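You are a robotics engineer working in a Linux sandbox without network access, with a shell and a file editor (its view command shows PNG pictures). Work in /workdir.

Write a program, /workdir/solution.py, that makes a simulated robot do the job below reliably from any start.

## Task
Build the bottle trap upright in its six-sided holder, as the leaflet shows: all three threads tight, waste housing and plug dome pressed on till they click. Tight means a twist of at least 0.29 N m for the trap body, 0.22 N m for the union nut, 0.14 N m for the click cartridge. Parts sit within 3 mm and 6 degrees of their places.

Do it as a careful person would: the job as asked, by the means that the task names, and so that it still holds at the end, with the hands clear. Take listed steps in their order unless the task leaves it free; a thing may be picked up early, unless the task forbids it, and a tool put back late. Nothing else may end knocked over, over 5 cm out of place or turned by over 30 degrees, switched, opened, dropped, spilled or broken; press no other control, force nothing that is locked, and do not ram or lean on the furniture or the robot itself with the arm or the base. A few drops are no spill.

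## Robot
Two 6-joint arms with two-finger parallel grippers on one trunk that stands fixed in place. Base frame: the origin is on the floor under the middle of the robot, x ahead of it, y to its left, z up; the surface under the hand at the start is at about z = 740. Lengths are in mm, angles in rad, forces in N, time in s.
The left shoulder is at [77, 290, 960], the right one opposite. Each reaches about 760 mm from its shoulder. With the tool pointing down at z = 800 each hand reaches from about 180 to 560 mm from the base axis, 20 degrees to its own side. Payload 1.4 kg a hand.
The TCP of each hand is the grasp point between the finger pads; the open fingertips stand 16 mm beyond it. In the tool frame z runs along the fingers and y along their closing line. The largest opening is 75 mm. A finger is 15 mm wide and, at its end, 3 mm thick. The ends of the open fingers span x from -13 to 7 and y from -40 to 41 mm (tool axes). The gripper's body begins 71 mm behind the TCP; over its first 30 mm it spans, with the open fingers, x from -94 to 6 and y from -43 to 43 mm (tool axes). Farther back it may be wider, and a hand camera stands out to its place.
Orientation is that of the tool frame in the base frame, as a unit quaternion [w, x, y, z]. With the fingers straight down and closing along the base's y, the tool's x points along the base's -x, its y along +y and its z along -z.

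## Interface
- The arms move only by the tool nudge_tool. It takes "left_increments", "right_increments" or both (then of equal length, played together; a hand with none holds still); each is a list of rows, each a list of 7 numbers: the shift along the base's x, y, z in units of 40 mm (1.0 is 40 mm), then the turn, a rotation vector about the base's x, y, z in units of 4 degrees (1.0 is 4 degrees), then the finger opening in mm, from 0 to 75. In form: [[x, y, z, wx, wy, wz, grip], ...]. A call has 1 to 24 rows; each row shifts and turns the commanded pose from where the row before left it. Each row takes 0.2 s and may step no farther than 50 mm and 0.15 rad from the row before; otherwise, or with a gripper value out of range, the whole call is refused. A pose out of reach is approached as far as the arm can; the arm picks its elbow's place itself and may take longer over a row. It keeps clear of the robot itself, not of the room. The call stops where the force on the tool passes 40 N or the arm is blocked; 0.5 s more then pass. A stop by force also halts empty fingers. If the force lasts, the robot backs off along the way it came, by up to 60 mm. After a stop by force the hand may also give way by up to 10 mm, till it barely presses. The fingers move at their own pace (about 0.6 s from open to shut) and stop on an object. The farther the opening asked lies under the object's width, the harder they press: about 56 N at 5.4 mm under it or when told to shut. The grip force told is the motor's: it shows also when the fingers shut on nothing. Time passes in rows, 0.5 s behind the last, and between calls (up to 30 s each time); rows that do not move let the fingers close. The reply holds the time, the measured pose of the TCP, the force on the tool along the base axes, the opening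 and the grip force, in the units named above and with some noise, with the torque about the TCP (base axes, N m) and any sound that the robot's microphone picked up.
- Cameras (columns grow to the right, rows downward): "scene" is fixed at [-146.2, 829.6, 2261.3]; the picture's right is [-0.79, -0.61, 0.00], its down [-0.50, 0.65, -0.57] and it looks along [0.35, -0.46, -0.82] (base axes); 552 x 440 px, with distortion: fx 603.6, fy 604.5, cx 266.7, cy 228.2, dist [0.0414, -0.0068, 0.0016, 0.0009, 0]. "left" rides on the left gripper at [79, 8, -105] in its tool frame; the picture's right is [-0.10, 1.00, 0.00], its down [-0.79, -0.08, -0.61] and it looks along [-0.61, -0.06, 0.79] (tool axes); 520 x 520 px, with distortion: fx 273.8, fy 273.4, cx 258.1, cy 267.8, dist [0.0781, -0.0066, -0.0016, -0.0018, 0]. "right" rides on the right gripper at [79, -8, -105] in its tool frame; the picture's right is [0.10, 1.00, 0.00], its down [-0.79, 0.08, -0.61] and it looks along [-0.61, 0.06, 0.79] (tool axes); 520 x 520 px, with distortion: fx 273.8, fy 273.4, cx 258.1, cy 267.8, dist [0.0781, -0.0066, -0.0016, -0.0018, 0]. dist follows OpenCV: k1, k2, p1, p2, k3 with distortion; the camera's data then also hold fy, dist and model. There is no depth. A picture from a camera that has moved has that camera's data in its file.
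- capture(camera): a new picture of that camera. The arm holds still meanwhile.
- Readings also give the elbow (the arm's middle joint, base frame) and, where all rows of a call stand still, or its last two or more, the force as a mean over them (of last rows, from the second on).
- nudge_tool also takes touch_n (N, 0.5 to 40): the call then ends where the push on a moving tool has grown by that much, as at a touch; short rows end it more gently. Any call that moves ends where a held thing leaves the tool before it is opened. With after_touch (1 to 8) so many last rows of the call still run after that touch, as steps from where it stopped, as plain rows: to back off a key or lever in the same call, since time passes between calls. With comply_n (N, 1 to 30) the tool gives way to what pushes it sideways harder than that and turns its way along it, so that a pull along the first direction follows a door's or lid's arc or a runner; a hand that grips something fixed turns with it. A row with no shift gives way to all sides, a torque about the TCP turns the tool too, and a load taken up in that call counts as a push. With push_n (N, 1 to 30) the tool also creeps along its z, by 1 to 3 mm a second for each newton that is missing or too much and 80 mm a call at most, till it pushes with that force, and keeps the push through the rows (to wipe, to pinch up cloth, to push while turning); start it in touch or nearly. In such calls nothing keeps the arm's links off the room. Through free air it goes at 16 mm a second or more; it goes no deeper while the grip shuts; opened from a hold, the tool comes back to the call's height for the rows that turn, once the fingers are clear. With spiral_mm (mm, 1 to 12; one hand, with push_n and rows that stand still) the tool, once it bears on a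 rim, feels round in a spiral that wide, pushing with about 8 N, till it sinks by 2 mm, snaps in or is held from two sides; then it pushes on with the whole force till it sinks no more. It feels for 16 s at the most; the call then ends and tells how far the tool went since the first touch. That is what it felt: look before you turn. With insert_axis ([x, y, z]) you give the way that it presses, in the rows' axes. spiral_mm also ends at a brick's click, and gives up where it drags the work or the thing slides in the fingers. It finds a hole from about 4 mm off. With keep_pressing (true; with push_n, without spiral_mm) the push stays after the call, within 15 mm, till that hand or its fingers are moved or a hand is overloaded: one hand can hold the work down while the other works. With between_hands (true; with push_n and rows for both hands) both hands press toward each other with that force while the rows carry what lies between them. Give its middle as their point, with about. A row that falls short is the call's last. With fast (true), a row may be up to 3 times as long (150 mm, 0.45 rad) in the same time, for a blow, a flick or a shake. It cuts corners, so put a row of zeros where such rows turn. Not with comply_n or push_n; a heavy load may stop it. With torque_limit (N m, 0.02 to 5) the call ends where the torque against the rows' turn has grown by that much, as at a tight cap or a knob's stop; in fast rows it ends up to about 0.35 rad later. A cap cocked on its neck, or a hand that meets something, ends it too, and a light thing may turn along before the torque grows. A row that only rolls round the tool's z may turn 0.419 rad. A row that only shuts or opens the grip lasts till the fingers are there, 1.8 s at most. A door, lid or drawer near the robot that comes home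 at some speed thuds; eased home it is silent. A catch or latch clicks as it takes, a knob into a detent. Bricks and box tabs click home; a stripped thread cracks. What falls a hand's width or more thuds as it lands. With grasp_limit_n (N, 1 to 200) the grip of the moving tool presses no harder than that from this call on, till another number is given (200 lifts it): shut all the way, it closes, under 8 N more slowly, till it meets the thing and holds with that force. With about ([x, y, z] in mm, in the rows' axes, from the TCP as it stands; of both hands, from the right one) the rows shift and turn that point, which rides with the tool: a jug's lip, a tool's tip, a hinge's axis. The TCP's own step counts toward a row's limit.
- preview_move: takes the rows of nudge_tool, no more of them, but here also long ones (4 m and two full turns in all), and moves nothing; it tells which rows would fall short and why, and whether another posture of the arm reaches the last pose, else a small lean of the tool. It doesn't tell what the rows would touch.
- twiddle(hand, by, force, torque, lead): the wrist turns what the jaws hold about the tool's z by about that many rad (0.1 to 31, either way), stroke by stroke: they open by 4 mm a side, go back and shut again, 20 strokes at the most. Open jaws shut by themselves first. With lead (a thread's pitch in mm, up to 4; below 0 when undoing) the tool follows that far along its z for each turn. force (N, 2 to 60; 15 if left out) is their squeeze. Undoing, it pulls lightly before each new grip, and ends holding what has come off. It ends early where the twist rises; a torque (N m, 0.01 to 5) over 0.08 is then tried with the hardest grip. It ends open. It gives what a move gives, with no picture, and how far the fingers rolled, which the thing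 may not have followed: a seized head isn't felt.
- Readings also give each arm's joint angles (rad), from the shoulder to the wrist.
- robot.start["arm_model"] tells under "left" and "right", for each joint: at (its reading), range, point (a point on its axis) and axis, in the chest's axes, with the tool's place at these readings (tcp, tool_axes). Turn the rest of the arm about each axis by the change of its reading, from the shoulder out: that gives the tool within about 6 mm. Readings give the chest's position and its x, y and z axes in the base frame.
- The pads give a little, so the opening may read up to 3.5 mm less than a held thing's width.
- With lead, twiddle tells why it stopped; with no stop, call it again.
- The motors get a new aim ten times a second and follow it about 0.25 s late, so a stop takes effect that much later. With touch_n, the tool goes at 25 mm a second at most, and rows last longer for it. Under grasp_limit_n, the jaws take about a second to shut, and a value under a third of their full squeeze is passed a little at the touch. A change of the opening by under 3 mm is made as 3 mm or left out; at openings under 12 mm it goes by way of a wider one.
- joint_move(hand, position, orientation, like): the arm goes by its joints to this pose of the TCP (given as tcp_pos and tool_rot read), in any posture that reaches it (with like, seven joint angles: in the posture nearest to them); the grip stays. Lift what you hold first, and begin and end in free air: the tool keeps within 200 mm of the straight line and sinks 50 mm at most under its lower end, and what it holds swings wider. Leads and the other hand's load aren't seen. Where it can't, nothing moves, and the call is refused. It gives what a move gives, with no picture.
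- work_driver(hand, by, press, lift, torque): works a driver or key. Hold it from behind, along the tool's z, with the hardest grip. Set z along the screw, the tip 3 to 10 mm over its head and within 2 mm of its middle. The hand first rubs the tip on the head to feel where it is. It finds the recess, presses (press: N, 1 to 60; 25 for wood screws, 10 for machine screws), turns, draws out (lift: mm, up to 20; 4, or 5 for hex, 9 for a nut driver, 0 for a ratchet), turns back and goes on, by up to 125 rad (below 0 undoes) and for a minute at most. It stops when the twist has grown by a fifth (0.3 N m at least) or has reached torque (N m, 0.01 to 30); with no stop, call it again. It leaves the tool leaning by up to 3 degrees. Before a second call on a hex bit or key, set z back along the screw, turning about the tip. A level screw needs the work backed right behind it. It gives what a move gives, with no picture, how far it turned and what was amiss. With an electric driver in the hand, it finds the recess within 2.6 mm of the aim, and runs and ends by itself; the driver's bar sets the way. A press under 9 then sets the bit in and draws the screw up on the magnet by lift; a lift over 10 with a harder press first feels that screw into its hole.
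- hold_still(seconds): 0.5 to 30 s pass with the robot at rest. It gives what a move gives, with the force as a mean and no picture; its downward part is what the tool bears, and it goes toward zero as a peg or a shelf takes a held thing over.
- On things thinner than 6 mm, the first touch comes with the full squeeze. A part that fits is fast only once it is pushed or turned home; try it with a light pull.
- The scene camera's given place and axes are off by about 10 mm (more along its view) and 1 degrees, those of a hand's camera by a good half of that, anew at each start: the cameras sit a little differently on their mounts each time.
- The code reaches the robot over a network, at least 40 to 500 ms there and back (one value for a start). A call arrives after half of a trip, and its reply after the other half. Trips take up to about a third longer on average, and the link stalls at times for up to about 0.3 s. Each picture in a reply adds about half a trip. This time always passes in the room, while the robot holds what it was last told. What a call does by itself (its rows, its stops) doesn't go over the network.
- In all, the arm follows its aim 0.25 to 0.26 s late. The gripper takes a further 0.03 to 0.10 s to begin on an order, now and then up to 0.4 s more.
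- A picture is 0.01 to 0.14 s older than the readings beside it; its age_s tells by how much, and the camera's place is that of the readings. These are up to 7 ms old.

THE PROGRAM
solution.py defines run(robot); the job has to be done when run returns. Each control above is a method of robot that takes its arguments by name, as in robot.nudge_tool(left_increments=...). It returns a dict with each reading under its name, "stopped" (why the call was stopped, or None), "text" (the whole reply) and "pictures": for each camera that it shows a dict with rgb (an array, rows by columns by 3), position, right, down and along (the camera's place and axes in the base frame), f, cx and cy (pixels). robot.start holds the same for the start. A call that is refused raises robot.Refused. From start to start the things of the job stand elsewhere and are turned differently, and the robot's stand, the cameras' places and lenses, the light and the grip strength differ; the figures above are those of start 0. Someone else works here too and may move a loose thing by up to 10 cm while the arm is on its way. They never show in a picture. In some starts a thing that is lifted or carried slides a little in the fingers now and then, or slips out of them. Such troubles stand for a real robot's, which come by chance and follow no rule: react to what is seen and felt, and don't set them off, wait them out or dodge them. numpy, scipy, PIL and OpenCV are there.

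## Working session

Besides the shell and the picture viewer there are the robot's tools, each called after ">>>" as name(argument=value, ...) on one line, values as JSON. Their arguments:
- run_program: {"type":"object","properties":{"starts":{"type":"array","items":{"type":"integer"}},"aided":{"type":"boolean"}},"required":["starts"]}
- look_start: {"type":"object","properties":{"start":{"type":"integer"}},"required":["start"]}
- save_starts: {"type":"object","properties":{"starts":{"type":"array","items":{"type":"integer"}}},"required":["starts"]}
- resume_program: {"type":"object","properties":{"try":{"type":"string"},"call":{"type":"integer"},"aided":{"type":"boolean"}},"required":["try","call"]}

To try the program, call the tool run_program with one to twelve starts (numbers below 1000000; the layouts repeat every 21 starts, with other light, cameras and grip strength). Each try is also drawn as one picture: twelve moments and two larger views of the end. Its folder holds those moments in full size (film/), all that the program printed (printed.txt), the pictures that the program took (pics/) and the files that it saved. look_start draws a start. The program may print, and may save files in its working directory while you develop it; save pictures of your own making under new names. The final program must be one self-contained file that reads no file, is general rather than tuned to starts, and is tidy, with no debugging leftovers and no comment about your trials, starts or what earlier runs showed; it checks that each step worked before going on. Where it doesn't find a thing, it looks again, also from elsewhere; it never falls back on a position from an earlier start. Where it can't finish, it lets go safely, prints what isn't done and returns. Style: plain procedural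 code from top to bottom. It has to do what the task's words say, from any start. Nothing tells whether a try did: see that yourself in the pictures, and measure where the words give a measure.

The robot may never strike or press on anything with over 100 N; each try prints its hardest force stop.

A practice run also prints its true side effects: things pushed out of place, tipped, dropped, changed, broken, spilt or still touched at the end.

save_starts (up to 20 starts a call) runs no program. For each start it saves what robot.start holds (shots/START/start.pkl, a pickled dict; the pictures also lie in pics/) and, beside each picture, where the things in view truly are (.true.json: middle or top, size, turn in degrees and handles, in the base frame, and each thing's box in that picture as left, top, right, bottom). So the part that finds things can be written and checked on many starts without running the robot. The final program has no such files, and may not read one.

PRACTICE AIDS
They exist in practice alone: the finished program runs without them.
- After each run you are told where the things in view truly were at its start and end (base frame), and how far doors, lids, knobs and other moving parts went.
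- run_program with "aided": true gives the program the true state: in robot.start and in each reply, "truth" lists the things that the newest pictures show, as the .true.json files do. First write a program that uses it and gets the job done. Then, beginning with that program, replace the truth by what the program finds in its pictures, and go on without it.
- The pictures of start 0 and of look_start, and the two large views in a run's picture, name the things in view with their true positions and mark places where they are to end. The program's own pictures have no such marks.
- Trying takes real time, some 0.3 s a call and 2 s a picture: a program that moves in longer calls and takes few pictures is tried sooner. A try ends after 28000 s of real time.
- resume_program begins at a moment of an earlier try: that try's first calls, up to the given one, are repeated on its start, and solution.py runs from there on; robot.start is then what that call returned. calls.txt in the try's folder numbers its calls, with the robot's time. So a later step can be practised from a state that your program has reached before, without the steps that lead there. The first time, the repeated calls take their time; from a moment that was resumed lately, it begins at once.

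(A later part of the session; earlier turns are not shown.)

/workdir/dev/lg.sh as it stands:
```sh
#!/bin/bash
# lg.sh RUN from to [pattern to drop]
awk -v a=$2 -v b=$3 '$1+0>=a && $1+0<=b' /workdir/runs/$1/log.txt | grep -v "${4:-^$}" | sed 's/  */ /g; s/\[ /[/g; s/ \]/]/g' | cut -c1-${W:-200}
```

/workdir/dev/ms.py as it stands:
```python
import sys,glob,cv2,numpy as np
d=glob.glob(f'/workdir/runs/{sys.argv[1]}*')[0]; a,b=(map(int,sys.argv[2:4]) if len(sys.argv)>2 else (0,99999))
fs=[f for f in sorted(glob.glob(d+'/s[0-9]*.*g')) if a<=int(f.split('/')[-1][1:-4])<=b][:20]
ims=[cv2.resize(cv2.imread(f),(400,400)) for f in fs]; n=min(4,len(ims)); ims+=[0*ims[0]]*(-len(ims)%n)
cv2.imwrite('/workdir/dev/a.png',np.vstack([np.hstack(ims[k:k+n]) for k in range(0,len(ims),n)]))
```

```bash
cd /workdir/dev; W=200 ./lg.sh 085_start154 240 308 "reg " | head -32;  W=200 ./lg.sh 075_start122 150 330 "reg \|send" | grep -i "body" | head -30 | cut -c1-170; python3 ms.py 085_start154 250 290
```

```text
 240 held body 0.66/171 [-0.6 0. 0.5] [-0. 0. 0.] gap 39.0 T[body [318.0, 65.0] yaw -37.0 tilt 92 z [780.0, 859.0]]
 240 taken True gap 39.0
 251 lowered -0.2 of 14.0 at [512.1 402.4 818.9] lag [-3.7 -0.1 -7.3] F [-0.2, 0.4, 4.8] T [0.0, 0.05, -0.02] gap 38.8
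 255 resting body 20 0.36/175 [6.2 -0.2 4.8] [0.1 -0. -15.4] T[body [530.0, 405.0] yaw 59.0 tilt 0 z [740.0, 812.0]]
 255 direct body 118 0.81
 255 take body left 0 [30. 30. 0.] q2 1.43
 257 resting body 14 0.74/228 [0.5 -1.1 -5.6] [0. 0.1 30.1] T[body [530.0, 405.0] yaw 59.0 tilt 0 z [740.0, 812.0]]
 257 taken False gap 58.9
 257 direct body 119 0.58
 257 take body left 0 [15. 48. 0.] q2 1.30
 259 resting body 14 0.71/224 [-3.8 0.4 0.5] [0. 0.2 0.2] T[body [530.0, 405.0] yaw 59.0 tilt 0 z [740.0, 812.0]]
 264 resting body 4 0.68/201 [0.8 0.3 -0.3] [-0.2 -0. 0.9] T[body [530.0, 405.0] yaw 59.0 tilt 0 z [740.0, 812.0]]
 271 held body 0.65/196 [-0.7 0. -0.3] [0. 0. -0.] gap 40.0 T[body [529.0, 384.0] yaw 59.0 tilt 0 z [785.0, 857.0]]
 271 taken True gap 40.0
 271 ===== put_in body left t406 cpu68
 275 watch right [392. 2. 849.]
 277 see cup 0.72(0.67)/177 moved [0.3 0.1 -0.2] at [0.3 0.1 65.8] lean [0.3 0.] T[cup [521.0, 50.0] yaw -30.0 tilt 0 z [748.0, 806.0]]
 277 see body 0.51(0.35)/342 moved [0.3 0.1 0.1] at [-2.5 1.9 86.9] lean [0.3 -0.9] T[body [517.0, 43.0] yaw -99.0 tilt 1 z [827.0, 900.0]]
 282 see cup 0.70(0.68)/165 moved [-0.3 -0.4 -0.] at [-0. -0.3 65.8] lean [0.5 -0.1] T[cup [521.0, 50.0] yaw -30.0 tilt 0 z [748.0, 806.0]]
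 282 see body 0.54(0.40)/340 moved [-0.7 -1.2 0.3] at [-0.8 -1.4 74.1] lean [-0.2 0.] T[body [519.0, 40.0] yaw -99.0 tilt 1 z [814.0, 887.0]]
 287 see cup 0.68(0.64)/141 moved [0.4 0.3 -0.] at [0.4 -0.1 65.8] lean [0.4 -0.1] T[cup [521.0, 50.0] yaw -30.0 tilt 0 z [748.0, 806.0]]
 287 see body 0.55(0.44)/343 moved [0.1 0.1 -1.5] at [-0.1 0.1 67.7] lean [0.3 -0.2] T[body [519.0, 42.0] yaw -99.0 tilt 0 z [808.0, 881.0]]
 291 see cup 0.71(0.68)/143 moved [-0. -0. -0.2] at [0.3 -0.1 65.6] lean [0.6 -0.] T[cup [521.0, 50.0] yaw -30.0 tilt 0 z [748.0, 806.0]]
 291 see body 0.55(0.44)/343 moved [0.3 0.3 0.2] at [1.5 -0.1 69.4] lean [-0.3 0.5] T[body [521.0, 42.0] yaw -100.0 tilt 1 z [809.0, 883.0]]
 296 see cup 0.77(0.77)/155 moved [0.2 0.1 -0.3] at [0.6 -0. 65.3] lean [0.9 0.2] T[cup [521.0, 50.0] yaw -30.0 tilt 0 z [748.0, 806.0]]
 296 see body 0.54(0.41)/336 moved [0.3 0.9 1.] at [1. 1.5 70.8] lean [0.1 0.] T[body [520.0, 43.0] yaw -101.0 tilt 0 z [811.0, 884.0]]
 301 lowered 6.3 of 6.0 at [521.2 54.8 871.9] lag [0.9 0.3 -2.] F [1.5, 0.9, 4.7] T [0.12, 0.04, 0.05] gap 40.0
 304 ===== check_seat body left t447 cpu72
 306 see body 0.60(0.52)/387 moved [0. 0.7 -1.4] at [0. 0.7 96.6] lean [0.2 0.3] T[body [519.0, 42.0] yaw -101.0 tilt 0 z [802.0, 874.0]]
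 306 SEAT body 0.60 [0. 0.7 4.6] [0.2 0.3]
 306 ===== tighten body t447 cpu72
 307 strokes [37. 31. -89.]
 176 ===== build_in body t288 cpu88
 176 direct body 48 0.00
 176 ===== shift_part body t288 cpu91
 176 move body 0.49 [480. 240. 740.]
 176 take body left 0 [-63. 72. 0.] q2 1.57
 181 resting body 14 0.90/183 [-1.6 0.3 1.] [0.4 0.3 0.4] T[body [322.0, 278.0] yaw 124.0 tilt 92 z [725.0, 806.0]]
 184 resting body 4 0.84/172 [-0.4 -0. 0.] [-0. -0. 0.] T[body [322.0, 278.0] yaw 124.0 tilt 92 z [725.0, 806.0]]
 188 held body 0.81/169 [-0.3 0. -0.1] [-0. 0. -0.] gap 40.0 T[body [335.0, 279.0] yaw 124.0 tilt 92 z [775.0, 855.0]]
 205 resting body 20 0.74/192 [4.2 -1.2 -1.1] [-0. 0.2 -0.1] T[body [492.0, 240.0] yaw 15.0 tilt 0 z [740.0, 812.0]]
 205 direct body 156 0.80
 205 take body left 0 [15. 37. 0.] q2 1.99
 207 resting body 14 0.85/226 [-0.6 0.1 0.2] [0.1 0. -0.3] T[body [492.0, 240.0] yaw 15.0 tilt 0 z [740.0, 812.0]]
 211 resting body 4 0.79/222 [-0.1 -0.6 0.2] [-0.1 0.1 0.2] T[body [492.0, 240.0] yaw 15.0 tilt 0 z [740.0, 812.0]]
 219 held body 0.78/217 [-0. 0. -0.4] [0. 0. -0.] gap 39.2 T[body [475.0, 232.0] yaw 15.0 tilt 1 z [788.0, 860.0]]
 219 ===== put_in body left t355 cpu96
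 224 see body 0.60(0.42)/364 moved [0.1 1.9 1.6] at [-0.3 4.2 83.7] lean [0.1 -0.1] T[body [521.0, -6.0] yaw -84.0 tilt 1 z [824.0, 898.0]]
 227 see body 0.67(0.55)/342 moved [0. 0.1 0.1] at [0.3 0.2 75.] lean [0. -0.2] T[body [521.0, -10.0] yaw -85.0 tilt 1 z [816.0, 889.0]]
 232 see body 0.65(0.53)/350 moved [-0.1 -0.9 0.2] at [-0.3 -1.2 68.6] lean [-0.1 0.2] T[body [520.0, -11.0] yaw -85.0 tilt 1 z [810.0, 882.0]]
 235 see body 0.66(0.52)/350 moved [-0. -0.1 -0.2] at [0.4 -0.2 69.6] lean [0. 0.1] T[body [521.0, -10.0] yaw -85.0 tilt 1 z [811.0, 884.0]]
 244 ===== check_seat body left t387 cpu101
 246 see body 0.76(0.67)/379 moved [0.4 0.8 -1.4] at [0.4 0.8 96.6] lean [0.4 0.6] T[body [521.0, -9.0] yaw -86.0 tilt 0 z [802.0, 874.0]]
 246 SEAT body 0.76 [0.4 0.8 4.6] [0.4 0.6]
 246 ===== tighten body t387 cpu102
 298 screwed body 755
 298 ===== check_seat body right t516 cpu103
 299 see body 0.59(0.59)/306 moved [0.8 0.9 -0.3] at [0.8 0.9 91.7] lean [0.5 -0.2] T[body [518.0, -8.0] yaw -104.0 tilt 0 z [796.0, 868.0]]
 299 SEAT body 0.59 [0.8 0.9 -0.3] [0.5 -0.2]
 324 see body 0.72(0.67)/392 moved [0.1 0. -0.1] at [0.1 0. 127.9] lean [0.3 0.] T[body [518.0, -8.0] yaw -104.0 tilt 0 z [796.0, 868.0]]
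 327 see body 0.71(0.65)/389 moved [0. 0. 0.] at [0.1 0.1 127.9] lean [0.4 0.] T[body [518.0, -8.0] yaw -104.0 tilt 0 z [796.0, 868.0]]
 330 see body 0.72(0.67)/394 moved [0.1 0. -0.1] at [0.2 0.1 127.8] lean [0.4 -0.] T[body [518.0, -8.0] yaw -104.0 tilt 0 z [796.0, 868.0]]
```

View /workdir/dev/a.png

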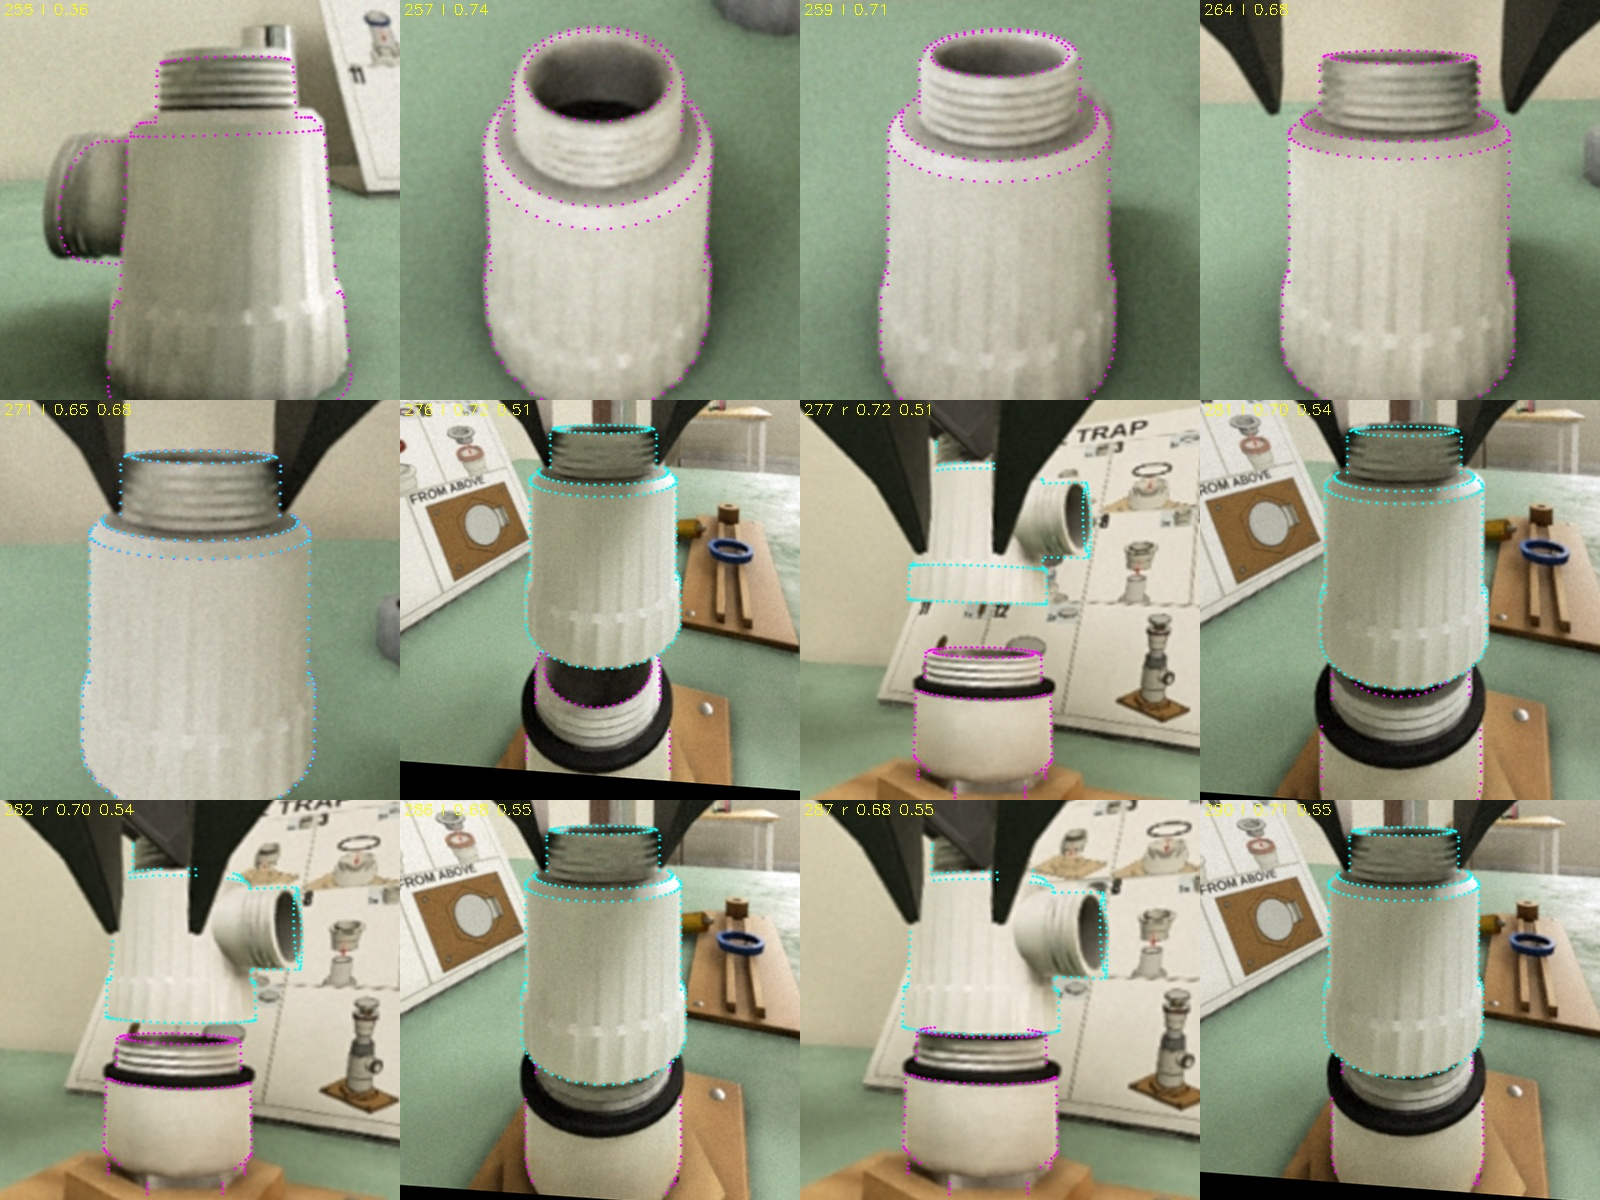

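```bash
cd /workdir/dev; cat build.sh; wc -l src/*.py; cat src/75_handle.py
```

```text
#!/bin/bash
cd /workdir/dev
python3 - "$@" <<'PY'
import glob,sys
core='\n\n\n'.join(open(f).read().strip('\n') for f in sorted(glob.glob('src/*.py')))+'\n'
open('core.py','w').write(core)
open('../solution.py','w').write(core+''.join('\n\n'+open(f).read() for f in sys.argv[1:]))
PY
python3 -c "import ast;ast.parse(open('/workdir/solution.py').read())"
    92 src/10_math.py
   115 src/20_arm.py
   214 src/30_move.py
   238 src/40_see.py
    49 src/45_shapes.py
    77 src/46_parts.py
   131 src/50_fixed.py
    57 src/55_world.py
   138 src/60_cal.py
    34 src/65_survey.py
   198 src/66_find.py
   228 src/70_grasp.py
   215 src/75_handle.py
    41 src/80_press.py
   128 src/85_screw.py
   371 src/90_steps.py
  2326 total
# ---------------------------------------------------------------- taking and bringing parts

# Parts that may stand askew in the tower: a height on the part, how far that point strays, and by how many degrees the part leans.
PLAY_IN_TOWER = {"tube": (25, 0.8, 1.1), "cartridge": (58, 2.5, 2)}
# How a part may be caught on its way down: how far aside and above its place, at what lean in degrees, and in how many directions that is tried.
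HANGS = {"cup": [(0, 11, 0, 1), (0, 5, 12, 8)], "seal": [(1, 7, 11, 12), (5, 7, 23, 12), (10, 4.5, 45, 20)], "body": [(0, 3, 8, 8)],
         "tube": [(0, 44, 0, 1)], "washer": [(0, 56, 0, 1)], "nut": [(0, 41, 0, 1), (-4, 40, 21, 16)],
         "housing": [(0, 16, 0, 1), (-1, 4, 7, 8)], "gasket": [(1, 2.5, 4, 12), (5, 2.5, 8.5, 12)],
         "strainer": [(0, 17, 0, 1), (0, 5, 12, 8)], "cartridge": [(0, 12, 14, 8)], "dome": [(0, 7, 8, 8)]}
# How much of a part's outline has to show in the tower; more where the parts under it have much the same one.
SHOWN = {**dict.fromkeys(PARTS, 0.35), "seal": 0.26, "gasket": 0.26, "washer": 0.52, "nut": 0.45, "strainer": 0.52}


def spread_in(axes, shifts, turns):
    """The covariance of a pose that may stray by so much along and about some axes."""
    both = np.kron(np.eye(2), axes)
    return both @ np.diag(np.r_[shifts, np.array(turns) * DEG] ** 2) @ both.T


def steer(hand, goal, step=5.0):
    """Goes straight to a pose, allowing for how far the tool now trails its command."""
    (at, R), command = here(hand), aim(hand)
    return go_straight(hand, (command[0] + goal[0] - at, goal[1] @ R.T @ command[1]), step)


def settle(hand, goal, within=(0.5, 0.5, 0.8), tries=6):
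    """Corrects the command till the readings say that the tool is at the goal."""
    for _ in range(tries):
        (at, R), command = here(hand), aim(hand)
        if norm((goal[0] - at) / within) < 1 or norm(command[0] - at) > 6:
            break
        if follow(hand, [(command[0] + 0.6 * (goal[0] - at), turn(0.4 * turn_vector(goal[1] @ R.T)) @ command[1])])["stopped"]:
            break


def over_holder(point):
    return bool(norm((point - S.fixed["holder"][0])[:2]) < 20)


def see_resting(view, name, pose, within):
    """Finds a resting part near a pose; the cartridge may point the other way."""
    plumb = abs(pose[1][2, 2]) > 0.995
    turns = [0.3, 0.3, 8 if name in ("cup", "body") else 0.01] if plumb else [3, 3, 8]
    angles = (0, -20, 20, -10, 10, 30) if within > 4 and (name in ("cup", "body") or not plumb) else (0,)
    anchor, spread = PARTS[name].height / 2, spread_in(np.eye(3), [within / 2, within / 2, 2], turns)
    outline = part_outline(name, screens(name, []) * over_holder(pose[0]), pose, anchor)
    fits = [locate([view], outline, [(centre_of(name, at), rz(a * DEG) @ at[1]) for a in angles], spread)
            for at in [pose] + [turned_over(name, pose)] * (name == "cartridge")]
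    fit = max(fits, key=lambda fit: fit.support + 0.04 * (fit is fits[0]))
    fit.pose = place(fit.pose, -anchor * UP), fit.pose[1]
    return fit


def slid_guesses(pose, tool_pose, angles):
    """A held part's pose when it has swung between the finger pads by each of some angles."""
    pivot = place(tool_pose, PAD)
    return [(pivot + R @ (pose[0] - pivot), R @ pose[1]) for R in (turn(a * DEG * tool_pose[1][:, 1]) for a in angles)]


def see_held(view, name):
    """Finds a part between the fingers: where it should be, unless it clearly has slid."""
    pose, outline = compose(view.tool, S.hold[view.hand].pose), part_outline(name)
    loose = 3 if by_wall(name) else 0.3
    kept = locate([view], outline, [pose], spread_in(view.tool[1], [1, loose / 3, 1], [loose / 2] * 3))
    slid = locate([view], outline, slid_guesses(pose, view.tool, (0, -7, 7)), spread_in(view.tool[1], [5, loose, 5], [loose, 5, loose]))
    return slid if slid.support > kept.support + 0.08 else kept


def top_of(name):
    return PARTS[name].height if name in PARTS else HOLDER_TOP


def tower():
    return [("holder", S.fixed["holder"])] + [(name, S.places[name]) for name in S.built]


def screens(name, others):
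    """The parts at the tower that may hide some of the named one."""
    return [entry for entry in dict(tower() + list(others)).items() if entry[0] not in (name, "holder")]


def register(view, others):
    """Corrects a picture's camera by where it shows the tower, past other parts; gives the correction."""
    braced = not S.grip[OTHER[view.hand]] and OTHER[view.hand] not in S.hold
    firm = [entry for entry in tower() if entry[0] not in ("tube", "washer", "nut" if braced else "cartridge", *dict(others))]
    top = place(firm[-1][1], top_of(firm[-1][0]) * UP)

    def outline(eye):
        curves = []
        for name, at in firm[-4:]:
            points, tangents = part_outline(name, screens(name, others), at, spacing=2 if name == "cartridge" else 4)(place(invert(at), eye + top))
            curves.append((place(at, points) - top, tangents @ at[1].T))
        return [np.vstack(c) for c in zip(*curves)]

    lean = [0.8 if braced else 0.4] * 3
    fit = locate([view], outline, [(top, np.eye(3))], spread_in(np.eye(3), [3] * 3, lean))
    if fit.support < 0.5:
        wide = locate([view], outline, [(top, np.eye(3))], spread_in(np.eye(3), [10, 10, 4], lean))
        fit = wide if wide.support > fit.support + 0.07 else fit
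    view.registered = fit.support > 0.35 and fit.count > 20
    shift = (top - fit.pose[0]) * view.registered
    view.pose, view.tool = (view.pose[0] + shift, view.pose[1]), (view.tool[0] + shift, view.tool[1])
    return shift


def see_in_tower(views, name, guesses, anchor, others, spread):
    """Finds a part at the tower; the spread is that of the point at the height anchor on its axis."""
    outline = part_outline(name, screens(name, others), guesses[0], anchor)
    fit = locate(views, outline, [(place(pose, anchor * UP), pose[1]) for pose in guesses], spread)
    fit.point, fit.pose = fit.pose[0], (place(fit.pose, -anchor * UP), fit.pose[1])
    return fit


def upright_spread(name, shift, lean):
    return spread_in(np.eye(3), [shift] * 3, [lean, lean, 3 if name in ("holder", "cup", "body") else 0.01])


def watch(hand, target, worker):
    """Takes a hand to where its camera sees a target from the side of the other hand, which goes through the worker poses."""
    other = OTHER[hand]
    its_balls = np.vstack([arm_balls(other, pose, hand_balls(other, 75)) for pose in worker])
    its_sight = bearing(target - place(worker[0], mount(other)[0]))
    nearest, balls, choices = surroundings(obstacles()), hand_balls(hand, S.gap[hand]), []
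    for heading in np.arange(0, 360, 10) * DEG:
        for distance, tilt in ((190, 52), (220, 52), (220, 64), (260, 52), (260, 64), (320, 52), (320, 64), (400, 52)):
            pose = viewpoint(hand, target, tool(heading, tilt * DEG), distance, (0, -0.3))
            if slack(hand, pose) > 0.08:
                own = arm_balls(hand, pose, balls)
                sight = np.linspace(place(pose, mount(hand)[0]), target, 12)[:-3]
                if apart(own, its_balls) > 45 and nearest(own) > 20 and apart(np.c_[sight, 0 * sight[:, 0]], its_balls) > 10:
                    unbarred = 0.4 + (nearest(np.c_[sight - np.linspace(0, 30, 9)[:, None] * UP, 0 * sight[:, 0]]) > 3)
                    choices.append((abs(np.sin(heading - its_sight)) * unbarred / distance * min(slack(hand, pose), 0.35) ** 0.5, pose))
    for _, pose in sorted(choices, key=lambda choice: -choice[0])[:3]:
        if find_way(hand, inverse(hand, S.command[hand], True), motor_joints(hand, pose)):
            travel(hand, pose)
            S.watcher = hand
            return
    park(hand)


def look_at_tower(hand, others):
    """Pictures of the tower from a hand and from the other one, if it watches, and how the first had to be corrected."""
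    views = [look(hand)]
    if S.watcher == OTHER[hand]:
        views.append(look(S.watcher))
        hide_hand(views[1], hand, S.fixed["holder"][0])
    shifts = [register(view, others) for view in views]
    return [view for view in views if view.registered or view.hand == hand], shifts[0]


def see_over_mate(views, name, pose, mate):
    """Finds the held part at the tower. It may have slid in the fingers or have swung far; the strainer may be the wrong way up."""
    spread, fits = spread_in(views[0].tool[1], [5, 2, 5], [1, 3, 1]), []
    for angles in [(0, -5, 5), (-13, 13, -20, 20, -27, 27)] + [(180, 170, 190)] * (name == "strainer"):
        fits.append(see_in_tower(views, name, slid_guesses(pose, views[0].tool, angles), 0, [mate], spread))
        if fits[0].support > 0.45:
            break
    return max(fits, key=lambda fit: fit.support + 0.07 * (fit is fits[0]))


def line_up(name, hand, yaw, hover, within, looks):
    """Steers the held part, by what the cameras show, till it hovers over the one that it goes on.

    Gives the tool's pose at which the part's foot would be level with that one's top, and true over it.
    """
    mate = PARTS[name].mate
    base, carried = dict(tower())[mate], None
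    for trial in range(looks):
        pose = compose(here(hand), carried or S.hold[hand].pose)
        views, shift = look_at_tower(hand, [(name, pose)])
        pose = pose if carried else (pose[0] + shift, pose[1])
        anchor, *doubt = PLAY_IN_TOWER[mate] if mate in PLAY_IN_TOWER and not carried else (top_of(mate), 0.8, 0.5)
        lower = see_in_tower(views, mate, [base], anchor, [(name, pose)], upright_spread(mate, *doubt))
        lower.point = place(lower.pose, top_of(mate) * UP)
        if carried:
            upper = see_in_tower(views, name, [pose], 0, [(mate, lower.pose)], upright_spread(name, 1.2, 0.7))
        else:
            upper = see_over_mate(views, name, pose, (mate, lower.pose))
        if min(lower.support, upper.support) < 0.22:
            raise Trouble(f"the {name} doesn't show over the {mate}")
        if upside_down(upper.pose):
            held, flip = S.hold[hand], compose(invert(pose), upper.pose)
            held.pose, held.rest = compose(held.pose, flip), compose(held.rest, flip)
            raise Trouble(f"the {name} is upside down")
        if upper.support > 0.5 and views[0].registered:
            S.hold[hand].pose = compose(invert(views[0].tool), upper.pose)
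        base, carried = lower.pose, compose(invert(here(hand)), upper.pose)
        R = swing(upper.pose[1][:, 2], base[1][:, 2] if mate == "tube" else UP) @ upper.pose[1]
        R = {"cup": base[1] @ rz(yaw), "body": seat_pose(name, yaw)[1]}.get(name, R)
        goal, axis = compose((lower.point, R), invert(carried)), R[:, 2]
        hover = max(hover, 1.5 - place(invert(carried), FINGER[2:5])[:, 2].min() * by_wall(name))
        miss = (upper.point - lower.point - hover * axis) @ R
        if trial == looks - 1 or trial and norm(miss[:2]) < within and abs(miss[2]) < 0.3 * hover + 0.5:
            break
        above = goal[0] + (hover if trial else max(hover + 2, 9)) * axis, goal[1]
        steer(hand, above)
        settle(hand, above, (within, within, 1.5))
        if norm(here(hand)[0] - above[0]) > 7:
            raise Trouble(f"the {name} meets something over the {mate}")
    return goal, axis


def lower(hand, start, axis, depth, free=0.0):
    """Lowers the tool along an axis, steering it for the first free mm; gives how far it got."""
    done, sag = 0.0, (aim(hand)[0] - here(hand)[0]) @ axis
    top = aim(hand)[0] @ axis + (start[0] - here(hand)[0]) @ axis
    while done < depth + 2.5:
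        at, R = aim(hand)
        miss = start[0] - here(hand)[0]
        aside = 0.6 * (miss - (miss @ axis) * axis) * (done <= free)
        done += 5 if free + 6 < done < depth - 8 or done < free - 8 else 2.5
        reply = follow(hand, [(at + aside + (top - done - at @ axis) * axis, R)])
        if (here(hand)[0] - aim(hand)[0]) @ axis + sag > 3.8 or reply[hand + "_contact_force"] @ axis > 15 or reply["stopped"]:
            break
    return (start[0] - here(hand)[0]) @ axis
```

```bash
cd /workdir/dev; cat src/90_steps.py; cat t62.py
```

```text
# ---------------------------------------------------------------- the steps of the job

def loose_parts():
    return [name for name in PARTS if name not in S.built and name not in [held.name for held in S.hold.values()]]


def survey():
    """Learns the arms' errors and where everything is."""
    for hand in SIDE:
        park(hand)
    if not any(find_workplace([look("scene")]) > 0.4 for _ in range(3)):
        raise Trouble("the holder isn't to be seen")
    views = []
    for hand in SIDE:
        views += calibrate(hand)
        park(hand)
    views += look_round()
    for view in views:
        locate_view(view)
    find_leaflet(views)
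    missing = find_parts(views, list(PARTS))
    if missing:
        views += look_round(views)
        missing = find_parts(views, missing)
        find_parts(views, missing, fallen=True)
    S.unseen, S.lost_at = False, S.fixed["holder"][0]


def rise_clear(hand):
    """Draws a hand back and up from the table."""
    for _ in range(4):
        pose = backed(aim(hand), 40)
        if aim(hand)[0][2] < TABLE + 130 and slack(hand, pose, JOINT_LOW[2]) > 0.02:
            go_straight(hand, pose)


def find_closely(name, views, least):
    """Finds a fallen part in some pictures, and adds nearer ones of where it seems to be till it stays there; tells whether it does."""
    spots = []
    while len(spots) < 4 and not find_parts(views, [name], True, least if spots else 0.33):
        spot = centre_of(name, S.places[name])
        if any(norm(spot - earlier) < 30 for earlier in spots):
            return True
        del S.places[name]
        spots.append(spot)
        for _ in range(2):
            views.append(view_of(spot, 240, views))
    return False


def find_again(name, foot):
    """Looks for a part that isn't where it was: close by, then farther round, then on all the table."""
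    S.places.pop(name, None)
    S.last_foot.setdefault(name, foot)
    for hand in SIDE:
        rise_clear(hand)
    S.unseen, S.lost_at, views = True, np.array([*foot[:2], TABLE]), []
    for spots in ([S.lost_at] * 2, [S.lost_at + 110 * level(a) for a in np.arange(4) * np.pi / 2]):
        for spot in spots:
            views.append(view_of(spot, 300, views))
        if find_closely(name, views, 0.45):
            break
    else:
        views += look_round(views)
        if not find_closely(name, views, 0.35) and name in find_parts(views, loose_parts(), True):
            raise Trouble(f"the {name} isn't to be found")
    S.unseen, pose = False, S.places[name]
    if name == "tube" and (S.last_foot[name] - centre_of(name, pose))[:2] @ pose[1][:2, 2] > 0 and not standing(pose):
        S.places[name] = turned_over(name, pose)  # its ends look alike, but it topples away from its foot
    if by_wall(name) and pose[1][2, 2] < 0.3 and max(pick_options(name), default=(0,))[0] < 0.3:
        S.places[name] = turned_over(name, pose)  # on its edge, either face of a flat ring may count as its top


def lift(hand):
    """Lifts the held part off the table, or clear of the tower."""
    pose = compose(here(hand), S.hold[hand].pose)
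    low = place(pose, PARTS[S.hold[hand].name].radius * CIRCLE)[:, 2].min()
    top = max(at[0][2] + top_of(name) for name, at in tower())
    shift_by(hand, (15 + max(top - low, 0) * over_holder(pose[0])) * UP, 8)


def take(name, hand, way):
    """Picks a resting part up; tells whether that worked, and else notes where the part now is."""
    hold, (width, _, aside) = grasp(name, *way), PARTS[name].grips[way[0]]
    park(OTHER[hand])
    S.grip[hand], S.watcher = opening_for(name, way[0]), None
    S.tried.append(compose(grounded(name, S.places[name]), hold))
    travel(hand, backed(S.tried[-1]))
    for within in (14, 4, 4, 4):
        before = S.places[name]
        fit = see_resting(look(hand), name, before, within)
        moved = norm(fit.pose[0] - before[0])
        if fit.support < (np.interp(moved, [2, 4], [0.23, 0.45 if name in RINGS else 0.3]) if within > 4 else 0.15):
            find_again(name, before[0])
            return False
        S.places[name], goal = fit.pose, compose((fit.pose[0] + headroom(name, fit.pose), fit.pose[1]), hold)
        if fit.pose[1][:, 2] @ before[1][:, 2] < 0:
            rise_clear(hand)
            return False
        if within > 4:
            balls, nearest = hand_balls(hand, S.grip[hand]), surroundings(obstacles([name]))
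            if not merit(hand, compose(grounded(name, fit.pose), hold), balls, nearest, 4.5, 0.5):
                return False
            go_straight(hand, backed(goal, 30))
            go_straight(hand, goal, 10)
        settle(hand, goal)
        if norm(here(hand)[0] - goal[0]) > 6:
            go_straight(hand, backed(here(hand)))
            return False
        if within == 4 and moved < 2:
            break
    seen = compose(invert(here(hand)), fit.pose)[0]
    set_grip(hand, 0, grasp_limit_n=12 if aside else PARTS[name].squeeze)
    if not max(width - 5, 1.2) < S.gap[hand] < width + 4:
        let_loose(hand, opening_for(name, way[0]))
        if not over_holder(fit.pose[0]):
            find_again(name, fit.pose[0])
        return False
    at, R = invert(hold if aside else grasp(name, *way[:3]))
    S.hold[hand] = SimpleNamespace(name=name, way=way, width=min(width, S.gap[hand]), rest=S.places.pop(name), pose=(np.array([seen[0], at[1], seen[2]]), R))
    S.last_foot.pop(name, None)
    lift(hand)
    go_straight(hand, backed(aim(hand), 40))
    view = look(hand)
    fit = see_held(view, name)
    if fit.support > 0.33 and not way[3]:
        S.hold[hand].pose = compose(invert(view.tool), fit.pose)
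    return True


def let_go(hand, pose, strained=True):
    """Opens the fingers on a part that will rest at a pose, and draws them back."""
    held = S.hold.pop(hand)
    S.places[held.name] = pose
    let_loose(hand, 14 if by_wall(held.name) else opening_for(held.name, held.way[0]), strained)


def put_down(hand, pose):
    """Sets the held part down on the table."""
    name = S.hold[hand].name
    at, R = compose(pose, invert(S.hold[hand].pose))
    park(OTHER[hand])
    travel(hand, (at + 40 * UP, R))
    start = at + 10 * UP, R
    go_straight(hand, start, 8)
    settle(hand, start)
    lower(hand, start, UP, 14, 8)
    let_go(hand, pose)
    fit = see_resting(look(hand), name, pose, 20)
    if fit.support > 0.33:
        S.places[name] = fit.pose


def shift_part(name):
    """Puts a part where there is room to take it well, if there is a way to; tells whether that is settled."""
    worth, *plan = best_move(name, pick_options(name))
    if worth:
        hand, way, pose = plan
        if not take(name, hand, way):
            return False
        put_down(hand, pose)
        if PARTS[name].height < 30 and not standing(pose):  # on its edge, a flat part may tip over
            find_again(name, pose[0])
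    return True


def fetch(name):
    """Takes a part in such a way that it can be put in its place; gives the hand and the part's turn there."""
    shifts = 0
    for _ in range(8):
        pose = S.places[name]
        worth, *plan = plan_direct(name, pick_options(name))
        if worth <= (0.3, 0.1, 0.0)[min(shifts, 2)]:
            shifts += shift_part(name)
        elif take(name, *plan[:2]):
            return plan[0], plan[2]
        if not worth and S.places[name] is pose:
            break
    S.lost_at = S.places.pop(name)[0]
    raise Trouble(f"the {name} can't be picked up")


def put_in(name, hand, yaw):
    """Brings the held part over the one that it goes on and lowers it till it rests there; a ring stays just above, to be dropped."""
    part = PARTS[name]
    top = top_of(part.mate) + (PARTS[part.mate].seat if part.mate in PARTS else 0)
    above, depth = max(rise(name), top - part.seat) + 20, top - part.seat - part.let_go
    at, R = compose(seat_pose(name, yaw, above), invert(S.hold[hand].pose))
    travel(hand, (at + 14 * UP, R))
    go_straight(hand, (at, R), 5)
    down = at - (above - part.let_go) * UP, R
    watch(OTHER[hand], place(S.fixed["holder"], top * UP), [(at, R), down, backed(down)])
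    if depth < 0:
        line_up(name, hand, yaw, -depth, 0.7, 10)
        return
    for trial in range(7):
        (at, R), axis = line_up(name, hand, yaw, 4, 0.8, 5)
        start = at + 2 * axis + (0.4 + 0.2 * trial) * (trial > 1) * level(2.4 * trial), R
        steer(hand, start, 3)
        settle(hand, start)
        at, R = aim(hand)
        if lower(hand, start, axis, depth + 2, 2 + part.free) > depth - 1:
            return
        go_straight(hand, (at + 8 * axis, R), 5)
    raise Trouble(f"the {name} doesn't go on the {part.mate}")


def see_seated(name, hand):
    """Measures a part in the tower, where it may be caught on its way down: the fit, with how far it is off its place and how it leans."""
    pose, anchor = S.places[name], PARTS[name].height / 2
    views, _ = look_at_tower(hand, [(name, pose)])
    guesses = [pose] + [(pose[0] + above * UP + aside * low, turn(np.cross(UP, low) * lean * DEG) @ pose[1])
                        for aside, above, lean, count in HANGS[name] for low in map(level, np.arange(count) * 2 * np.pi / count)]
    if by_wall(name):
        fit = see_in_tower([stencil(view, PATCHES[name][0]) for view in views], name, guesses, anchor, [], upright_spread(name, 1.5, 3))
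    else:
        fit = see_in_tower(views, name, [pose], anchor, [], upright_spread(name, 3, 2))
        if fit.support < max(SHOWN[name], 0.45):
            fit = see_in_tower(views, name, guesses, anchor, [], upright_spread(name, 3, 3))
    fit.miss, fit.lean = fit.point - place(seat_pose(name), anchor * UP), fit.pose[1][:, 2] * [1, 1, 0]
    fit.centred = fit.support > SHOWN[name] and norm(fit.miss[:2]) < (2.8 if by_wall(name) else 5)
    return fit


def press_ring(name, hand, low):
    """Presses a ring down with the open fingers, one on its high side and one on its low side, toward which it is shifted by low."""
    part, choices = PARTS[name], []
    opening, seated = 2 * part.grips[0][2] - 2.4, seat_pose(name)[0] + part.height * UP + low
    nearest, balls = surroundings(obstacles([name, part.mate])), hand_balls(hand, opening)
    for aside in np.arange(0, 360, 10) * DEG:
        for tilt in (12, 22, 30, 43, 56):
            R = tool(bearing(low) + aside, tilt * DEG)
            pose = seated - R @ (FINGER[3] * [1, 0, 1]), R
            choices.append((merit(hand, pose, balls, nearest, elbow=BENT_ELBOW) * (0.1 + np.sin(aside) ** 2) * np.cos(tilt * DEG), pose))
    worth, (at, R) = max(choices, key=lambda choice: choice[0])
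    if worth:
        S.grip[hand], depth = opening, rise(name) + 3
        start = at + depth * UP + close_in(hand, (at + depth * UP, R), [(name, S.places[name])]), R
        lower(hand, start, UP, depth, 4)
        steer(hand, start)
        go_straight(hand, backed(aim(hand)), 10)


def flatten_ring(name, hand):
    """Presses a ring down that is wedged on its way."""
    for aside in (0.8, 1.5, 2.2):
        fit = see_seated(name, hand)
        if not fit.centred or fit.miss[2] < 2.7:
            break
        press_ring(name, hand, aside * unit(fit.lean))


def check_seat(name, hand, above=0.0):
    """Tells whether a part sits at most so far over its place, looking again from elsewhere if it doesn't seem to; gives the best fit too."""
    fits, play = [], 3 if by_wall(name) else 1
    for trial in range(4):
        if trial:
            hand = S.watcher or hand
            watch(OTHER[hand], centre_of(name, S.places[name]), [aim(hand)])
        fits.append(see_seated(name, hand))
        fit = fits[-1]
        if fit.centred and fit.miss[2] < above + 2.7 * play and norm(fit.lean) < 6 * DEG * play:
            return True, fit
    return False, max(fits, key=lambda fit: fit.support)


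def make_way():
    """Moves the later parts that can't stay where they are."""
    for name in loose_parts()[1:]:
        for _ in range(4):
            if not in_the_way(name) or shift_part(name):
                break


def set_in(name, hand, yaw, above):
    """Leaves the held part so far above its seat, pressed home if it is to click; tells if it slipped out over the tower instead."""
    pose = seat_pose(name, yaw, above)
    try:
        put_in(name, hand, yaw)
        if name in CLICKS and not any(press(hand, most) for most in (28, 34)):
            raise Trouble(f"the {name} doesn't click")
    except Trouble:
        if hand in S.hold or not over_holder(S.lost_at):
            raise
        S.places[name] = pose
        let_loose(hand, 14 if by_wall(name) else 75, False)
        return True
    let_go(hand, pose, not by_wall(name))
    return False


def build_in(name):
    """Puts a part in its place, and checks that it sits there."""
    for lost in loose_parts():
        if lost not in S.places:
            find_again(lost, S.lost_at)
    make_way()
    hand, yaw = fetch(name)
    above = PARTS[name].let_go * (name in THREADS)
    slipped = set_in(name, hand, yaw, above)
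    S.built.append(name)
    if by_wall(name):
        flatten_ring(name, hand)
    sits, fit = check_seat(name, hand, above + 2.5 * (name == "strainer"))  # the cartridge will draw the strainer down
    if not sits or slipped and name in CLICKS:
        S.built.remove(name)
        S.places[name], S.lost_at = fit.pose, S.fixed["holder"][0]
        if fit.support < max(SHOWN[name], 0.35):
            del S.places[name]
        raise Trouble(f"the {name} doesn't sit in its place")


def tighten(name):
    """Screws a part tight with the nearer hand."""
    near = min(SIDE, key=lambda hand: norm(S.fixed["holder"][0] - shoulder(hand)))
    S.watcher = None
    park(OTHER[near])
    if name == "cartridge":
        park(near)
        brace(OTHER[near])
    screw(name, near)
    free_hands()
    S.places[name] = seat_pose(name)[0], S.places[name][1]
    if not check_seat(name, near)[0]:
        raise Trouble(f"the {name} isn't screwed home")


def free_hands():
    """Puts back what the hands carry, and lets go of what they grip."""
    for hand in SIDE:
        if hand in S.hold:
            S.command[hand] = S.read[hand]
            lift(hand)
            put_down(hand, S.hold[hand].rest)
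        elif not S.grip[hand]:
            let_loose(hand, 70)


def persist(tries, step, *name):
    """Does a step; where it goes wrong, frees the hands and begins it again."""
    for left in range(tries)[::-1]:
        try:
            free_hands()
            return step(*name)
        except (Trouble, S.robot.Refused) as trouble:
            S.command = dict(S.read)
            if not left:
                raise
            print(f"{trouble}: trying again")


def run(robot):
    begin(robot)
    to_do = list(PARTS)
    try:
        persist(3, survey)
        for name in PARTS:
            persist(6, build_in, name)
            if name in THREADS:
                persist(4, tighten, name)
            to_do.remove(name)
    except (Trouble, robot.Refused) as trouble:
        print(f"Stopped, as {trouble}. Not done: {', '.join(to_do)}")
    try:
        free_hands()
        for hand in SIDE:
            park(hand)
    except (Trouble, robot.Refused) as trouble:
        print(f"The hands aren't put away, as {trouble}")
    if not to_do:
        print("The trap is built.")
exec(open('lr.py').read())
import re
def flip(p): return compose(p,(68*UP,rx(np.pi)))
name='cartridge'
for d in sorted(glob.glob('/workdir/runs/085_start*')):
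    run=d.split('/')[-1]; L=[l.split() for l in open(d+'/log.txt')]
    b=[int(w[0]) for w in L if w[1:4]==['=====','build_in','cartridge']]
    if not b: continue
    out=run
    k=[int(w[0]) for w in L if w[1:3]==['resting','cartridge'] and int(w[0])>b[0]][0]
    load(run,b[0]); v=pics(run,k,k,40.)[0]; p=S.places[name]
    out+=' first %.2f/%.2f'%tuple(see_resting(v,name,q,14).support for q in (p,flip(p)))
    k=[int(w[0]) for w in L if w[1:4]==['=====','put_in','cartridge']][0]
    load(run,k); hand=list(S.hold)[0]; v=pics(run,k,k,20.4)[0]; hp=S.hold[hand].pose; r=[]
    for q in (hp,flip(hp)):
        S.hold[hand].pose=q; r.append(see_held(v,name).support)
    out+=' held %.2f/%.2f'%tuple(r)
    k0=[int(w[0]) for w in L if w[1:4]==['resting','cartridge','14'] and int(w[0])<k][-1]
    v=pics(run,k0,k0,40.)[0]; p=S.hold[hand].rest
    out+=' last first %.2f/%.2f'%tuple(see_resting(v,name,q,14).support for q in (p,flip(p)))
    k1=[int(w[0]) for w in L if w[1:3]==['see','cartridge'] and int(w[0])>k][0]
    V=pics(run,k1-1,k1,20.4); pose=compose(V[0].tool,hp)
    for v in V: register(v,[(name,pose)])
    pose=compose(V[0].tool,hp)
    out+=' tower %.2f/%.2f'%tuple(see_over_mate(V,name,q,('strainer',S.places['strainer'])).support for q in (pose,flip(pose)))
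    print(out,flush=True)
```

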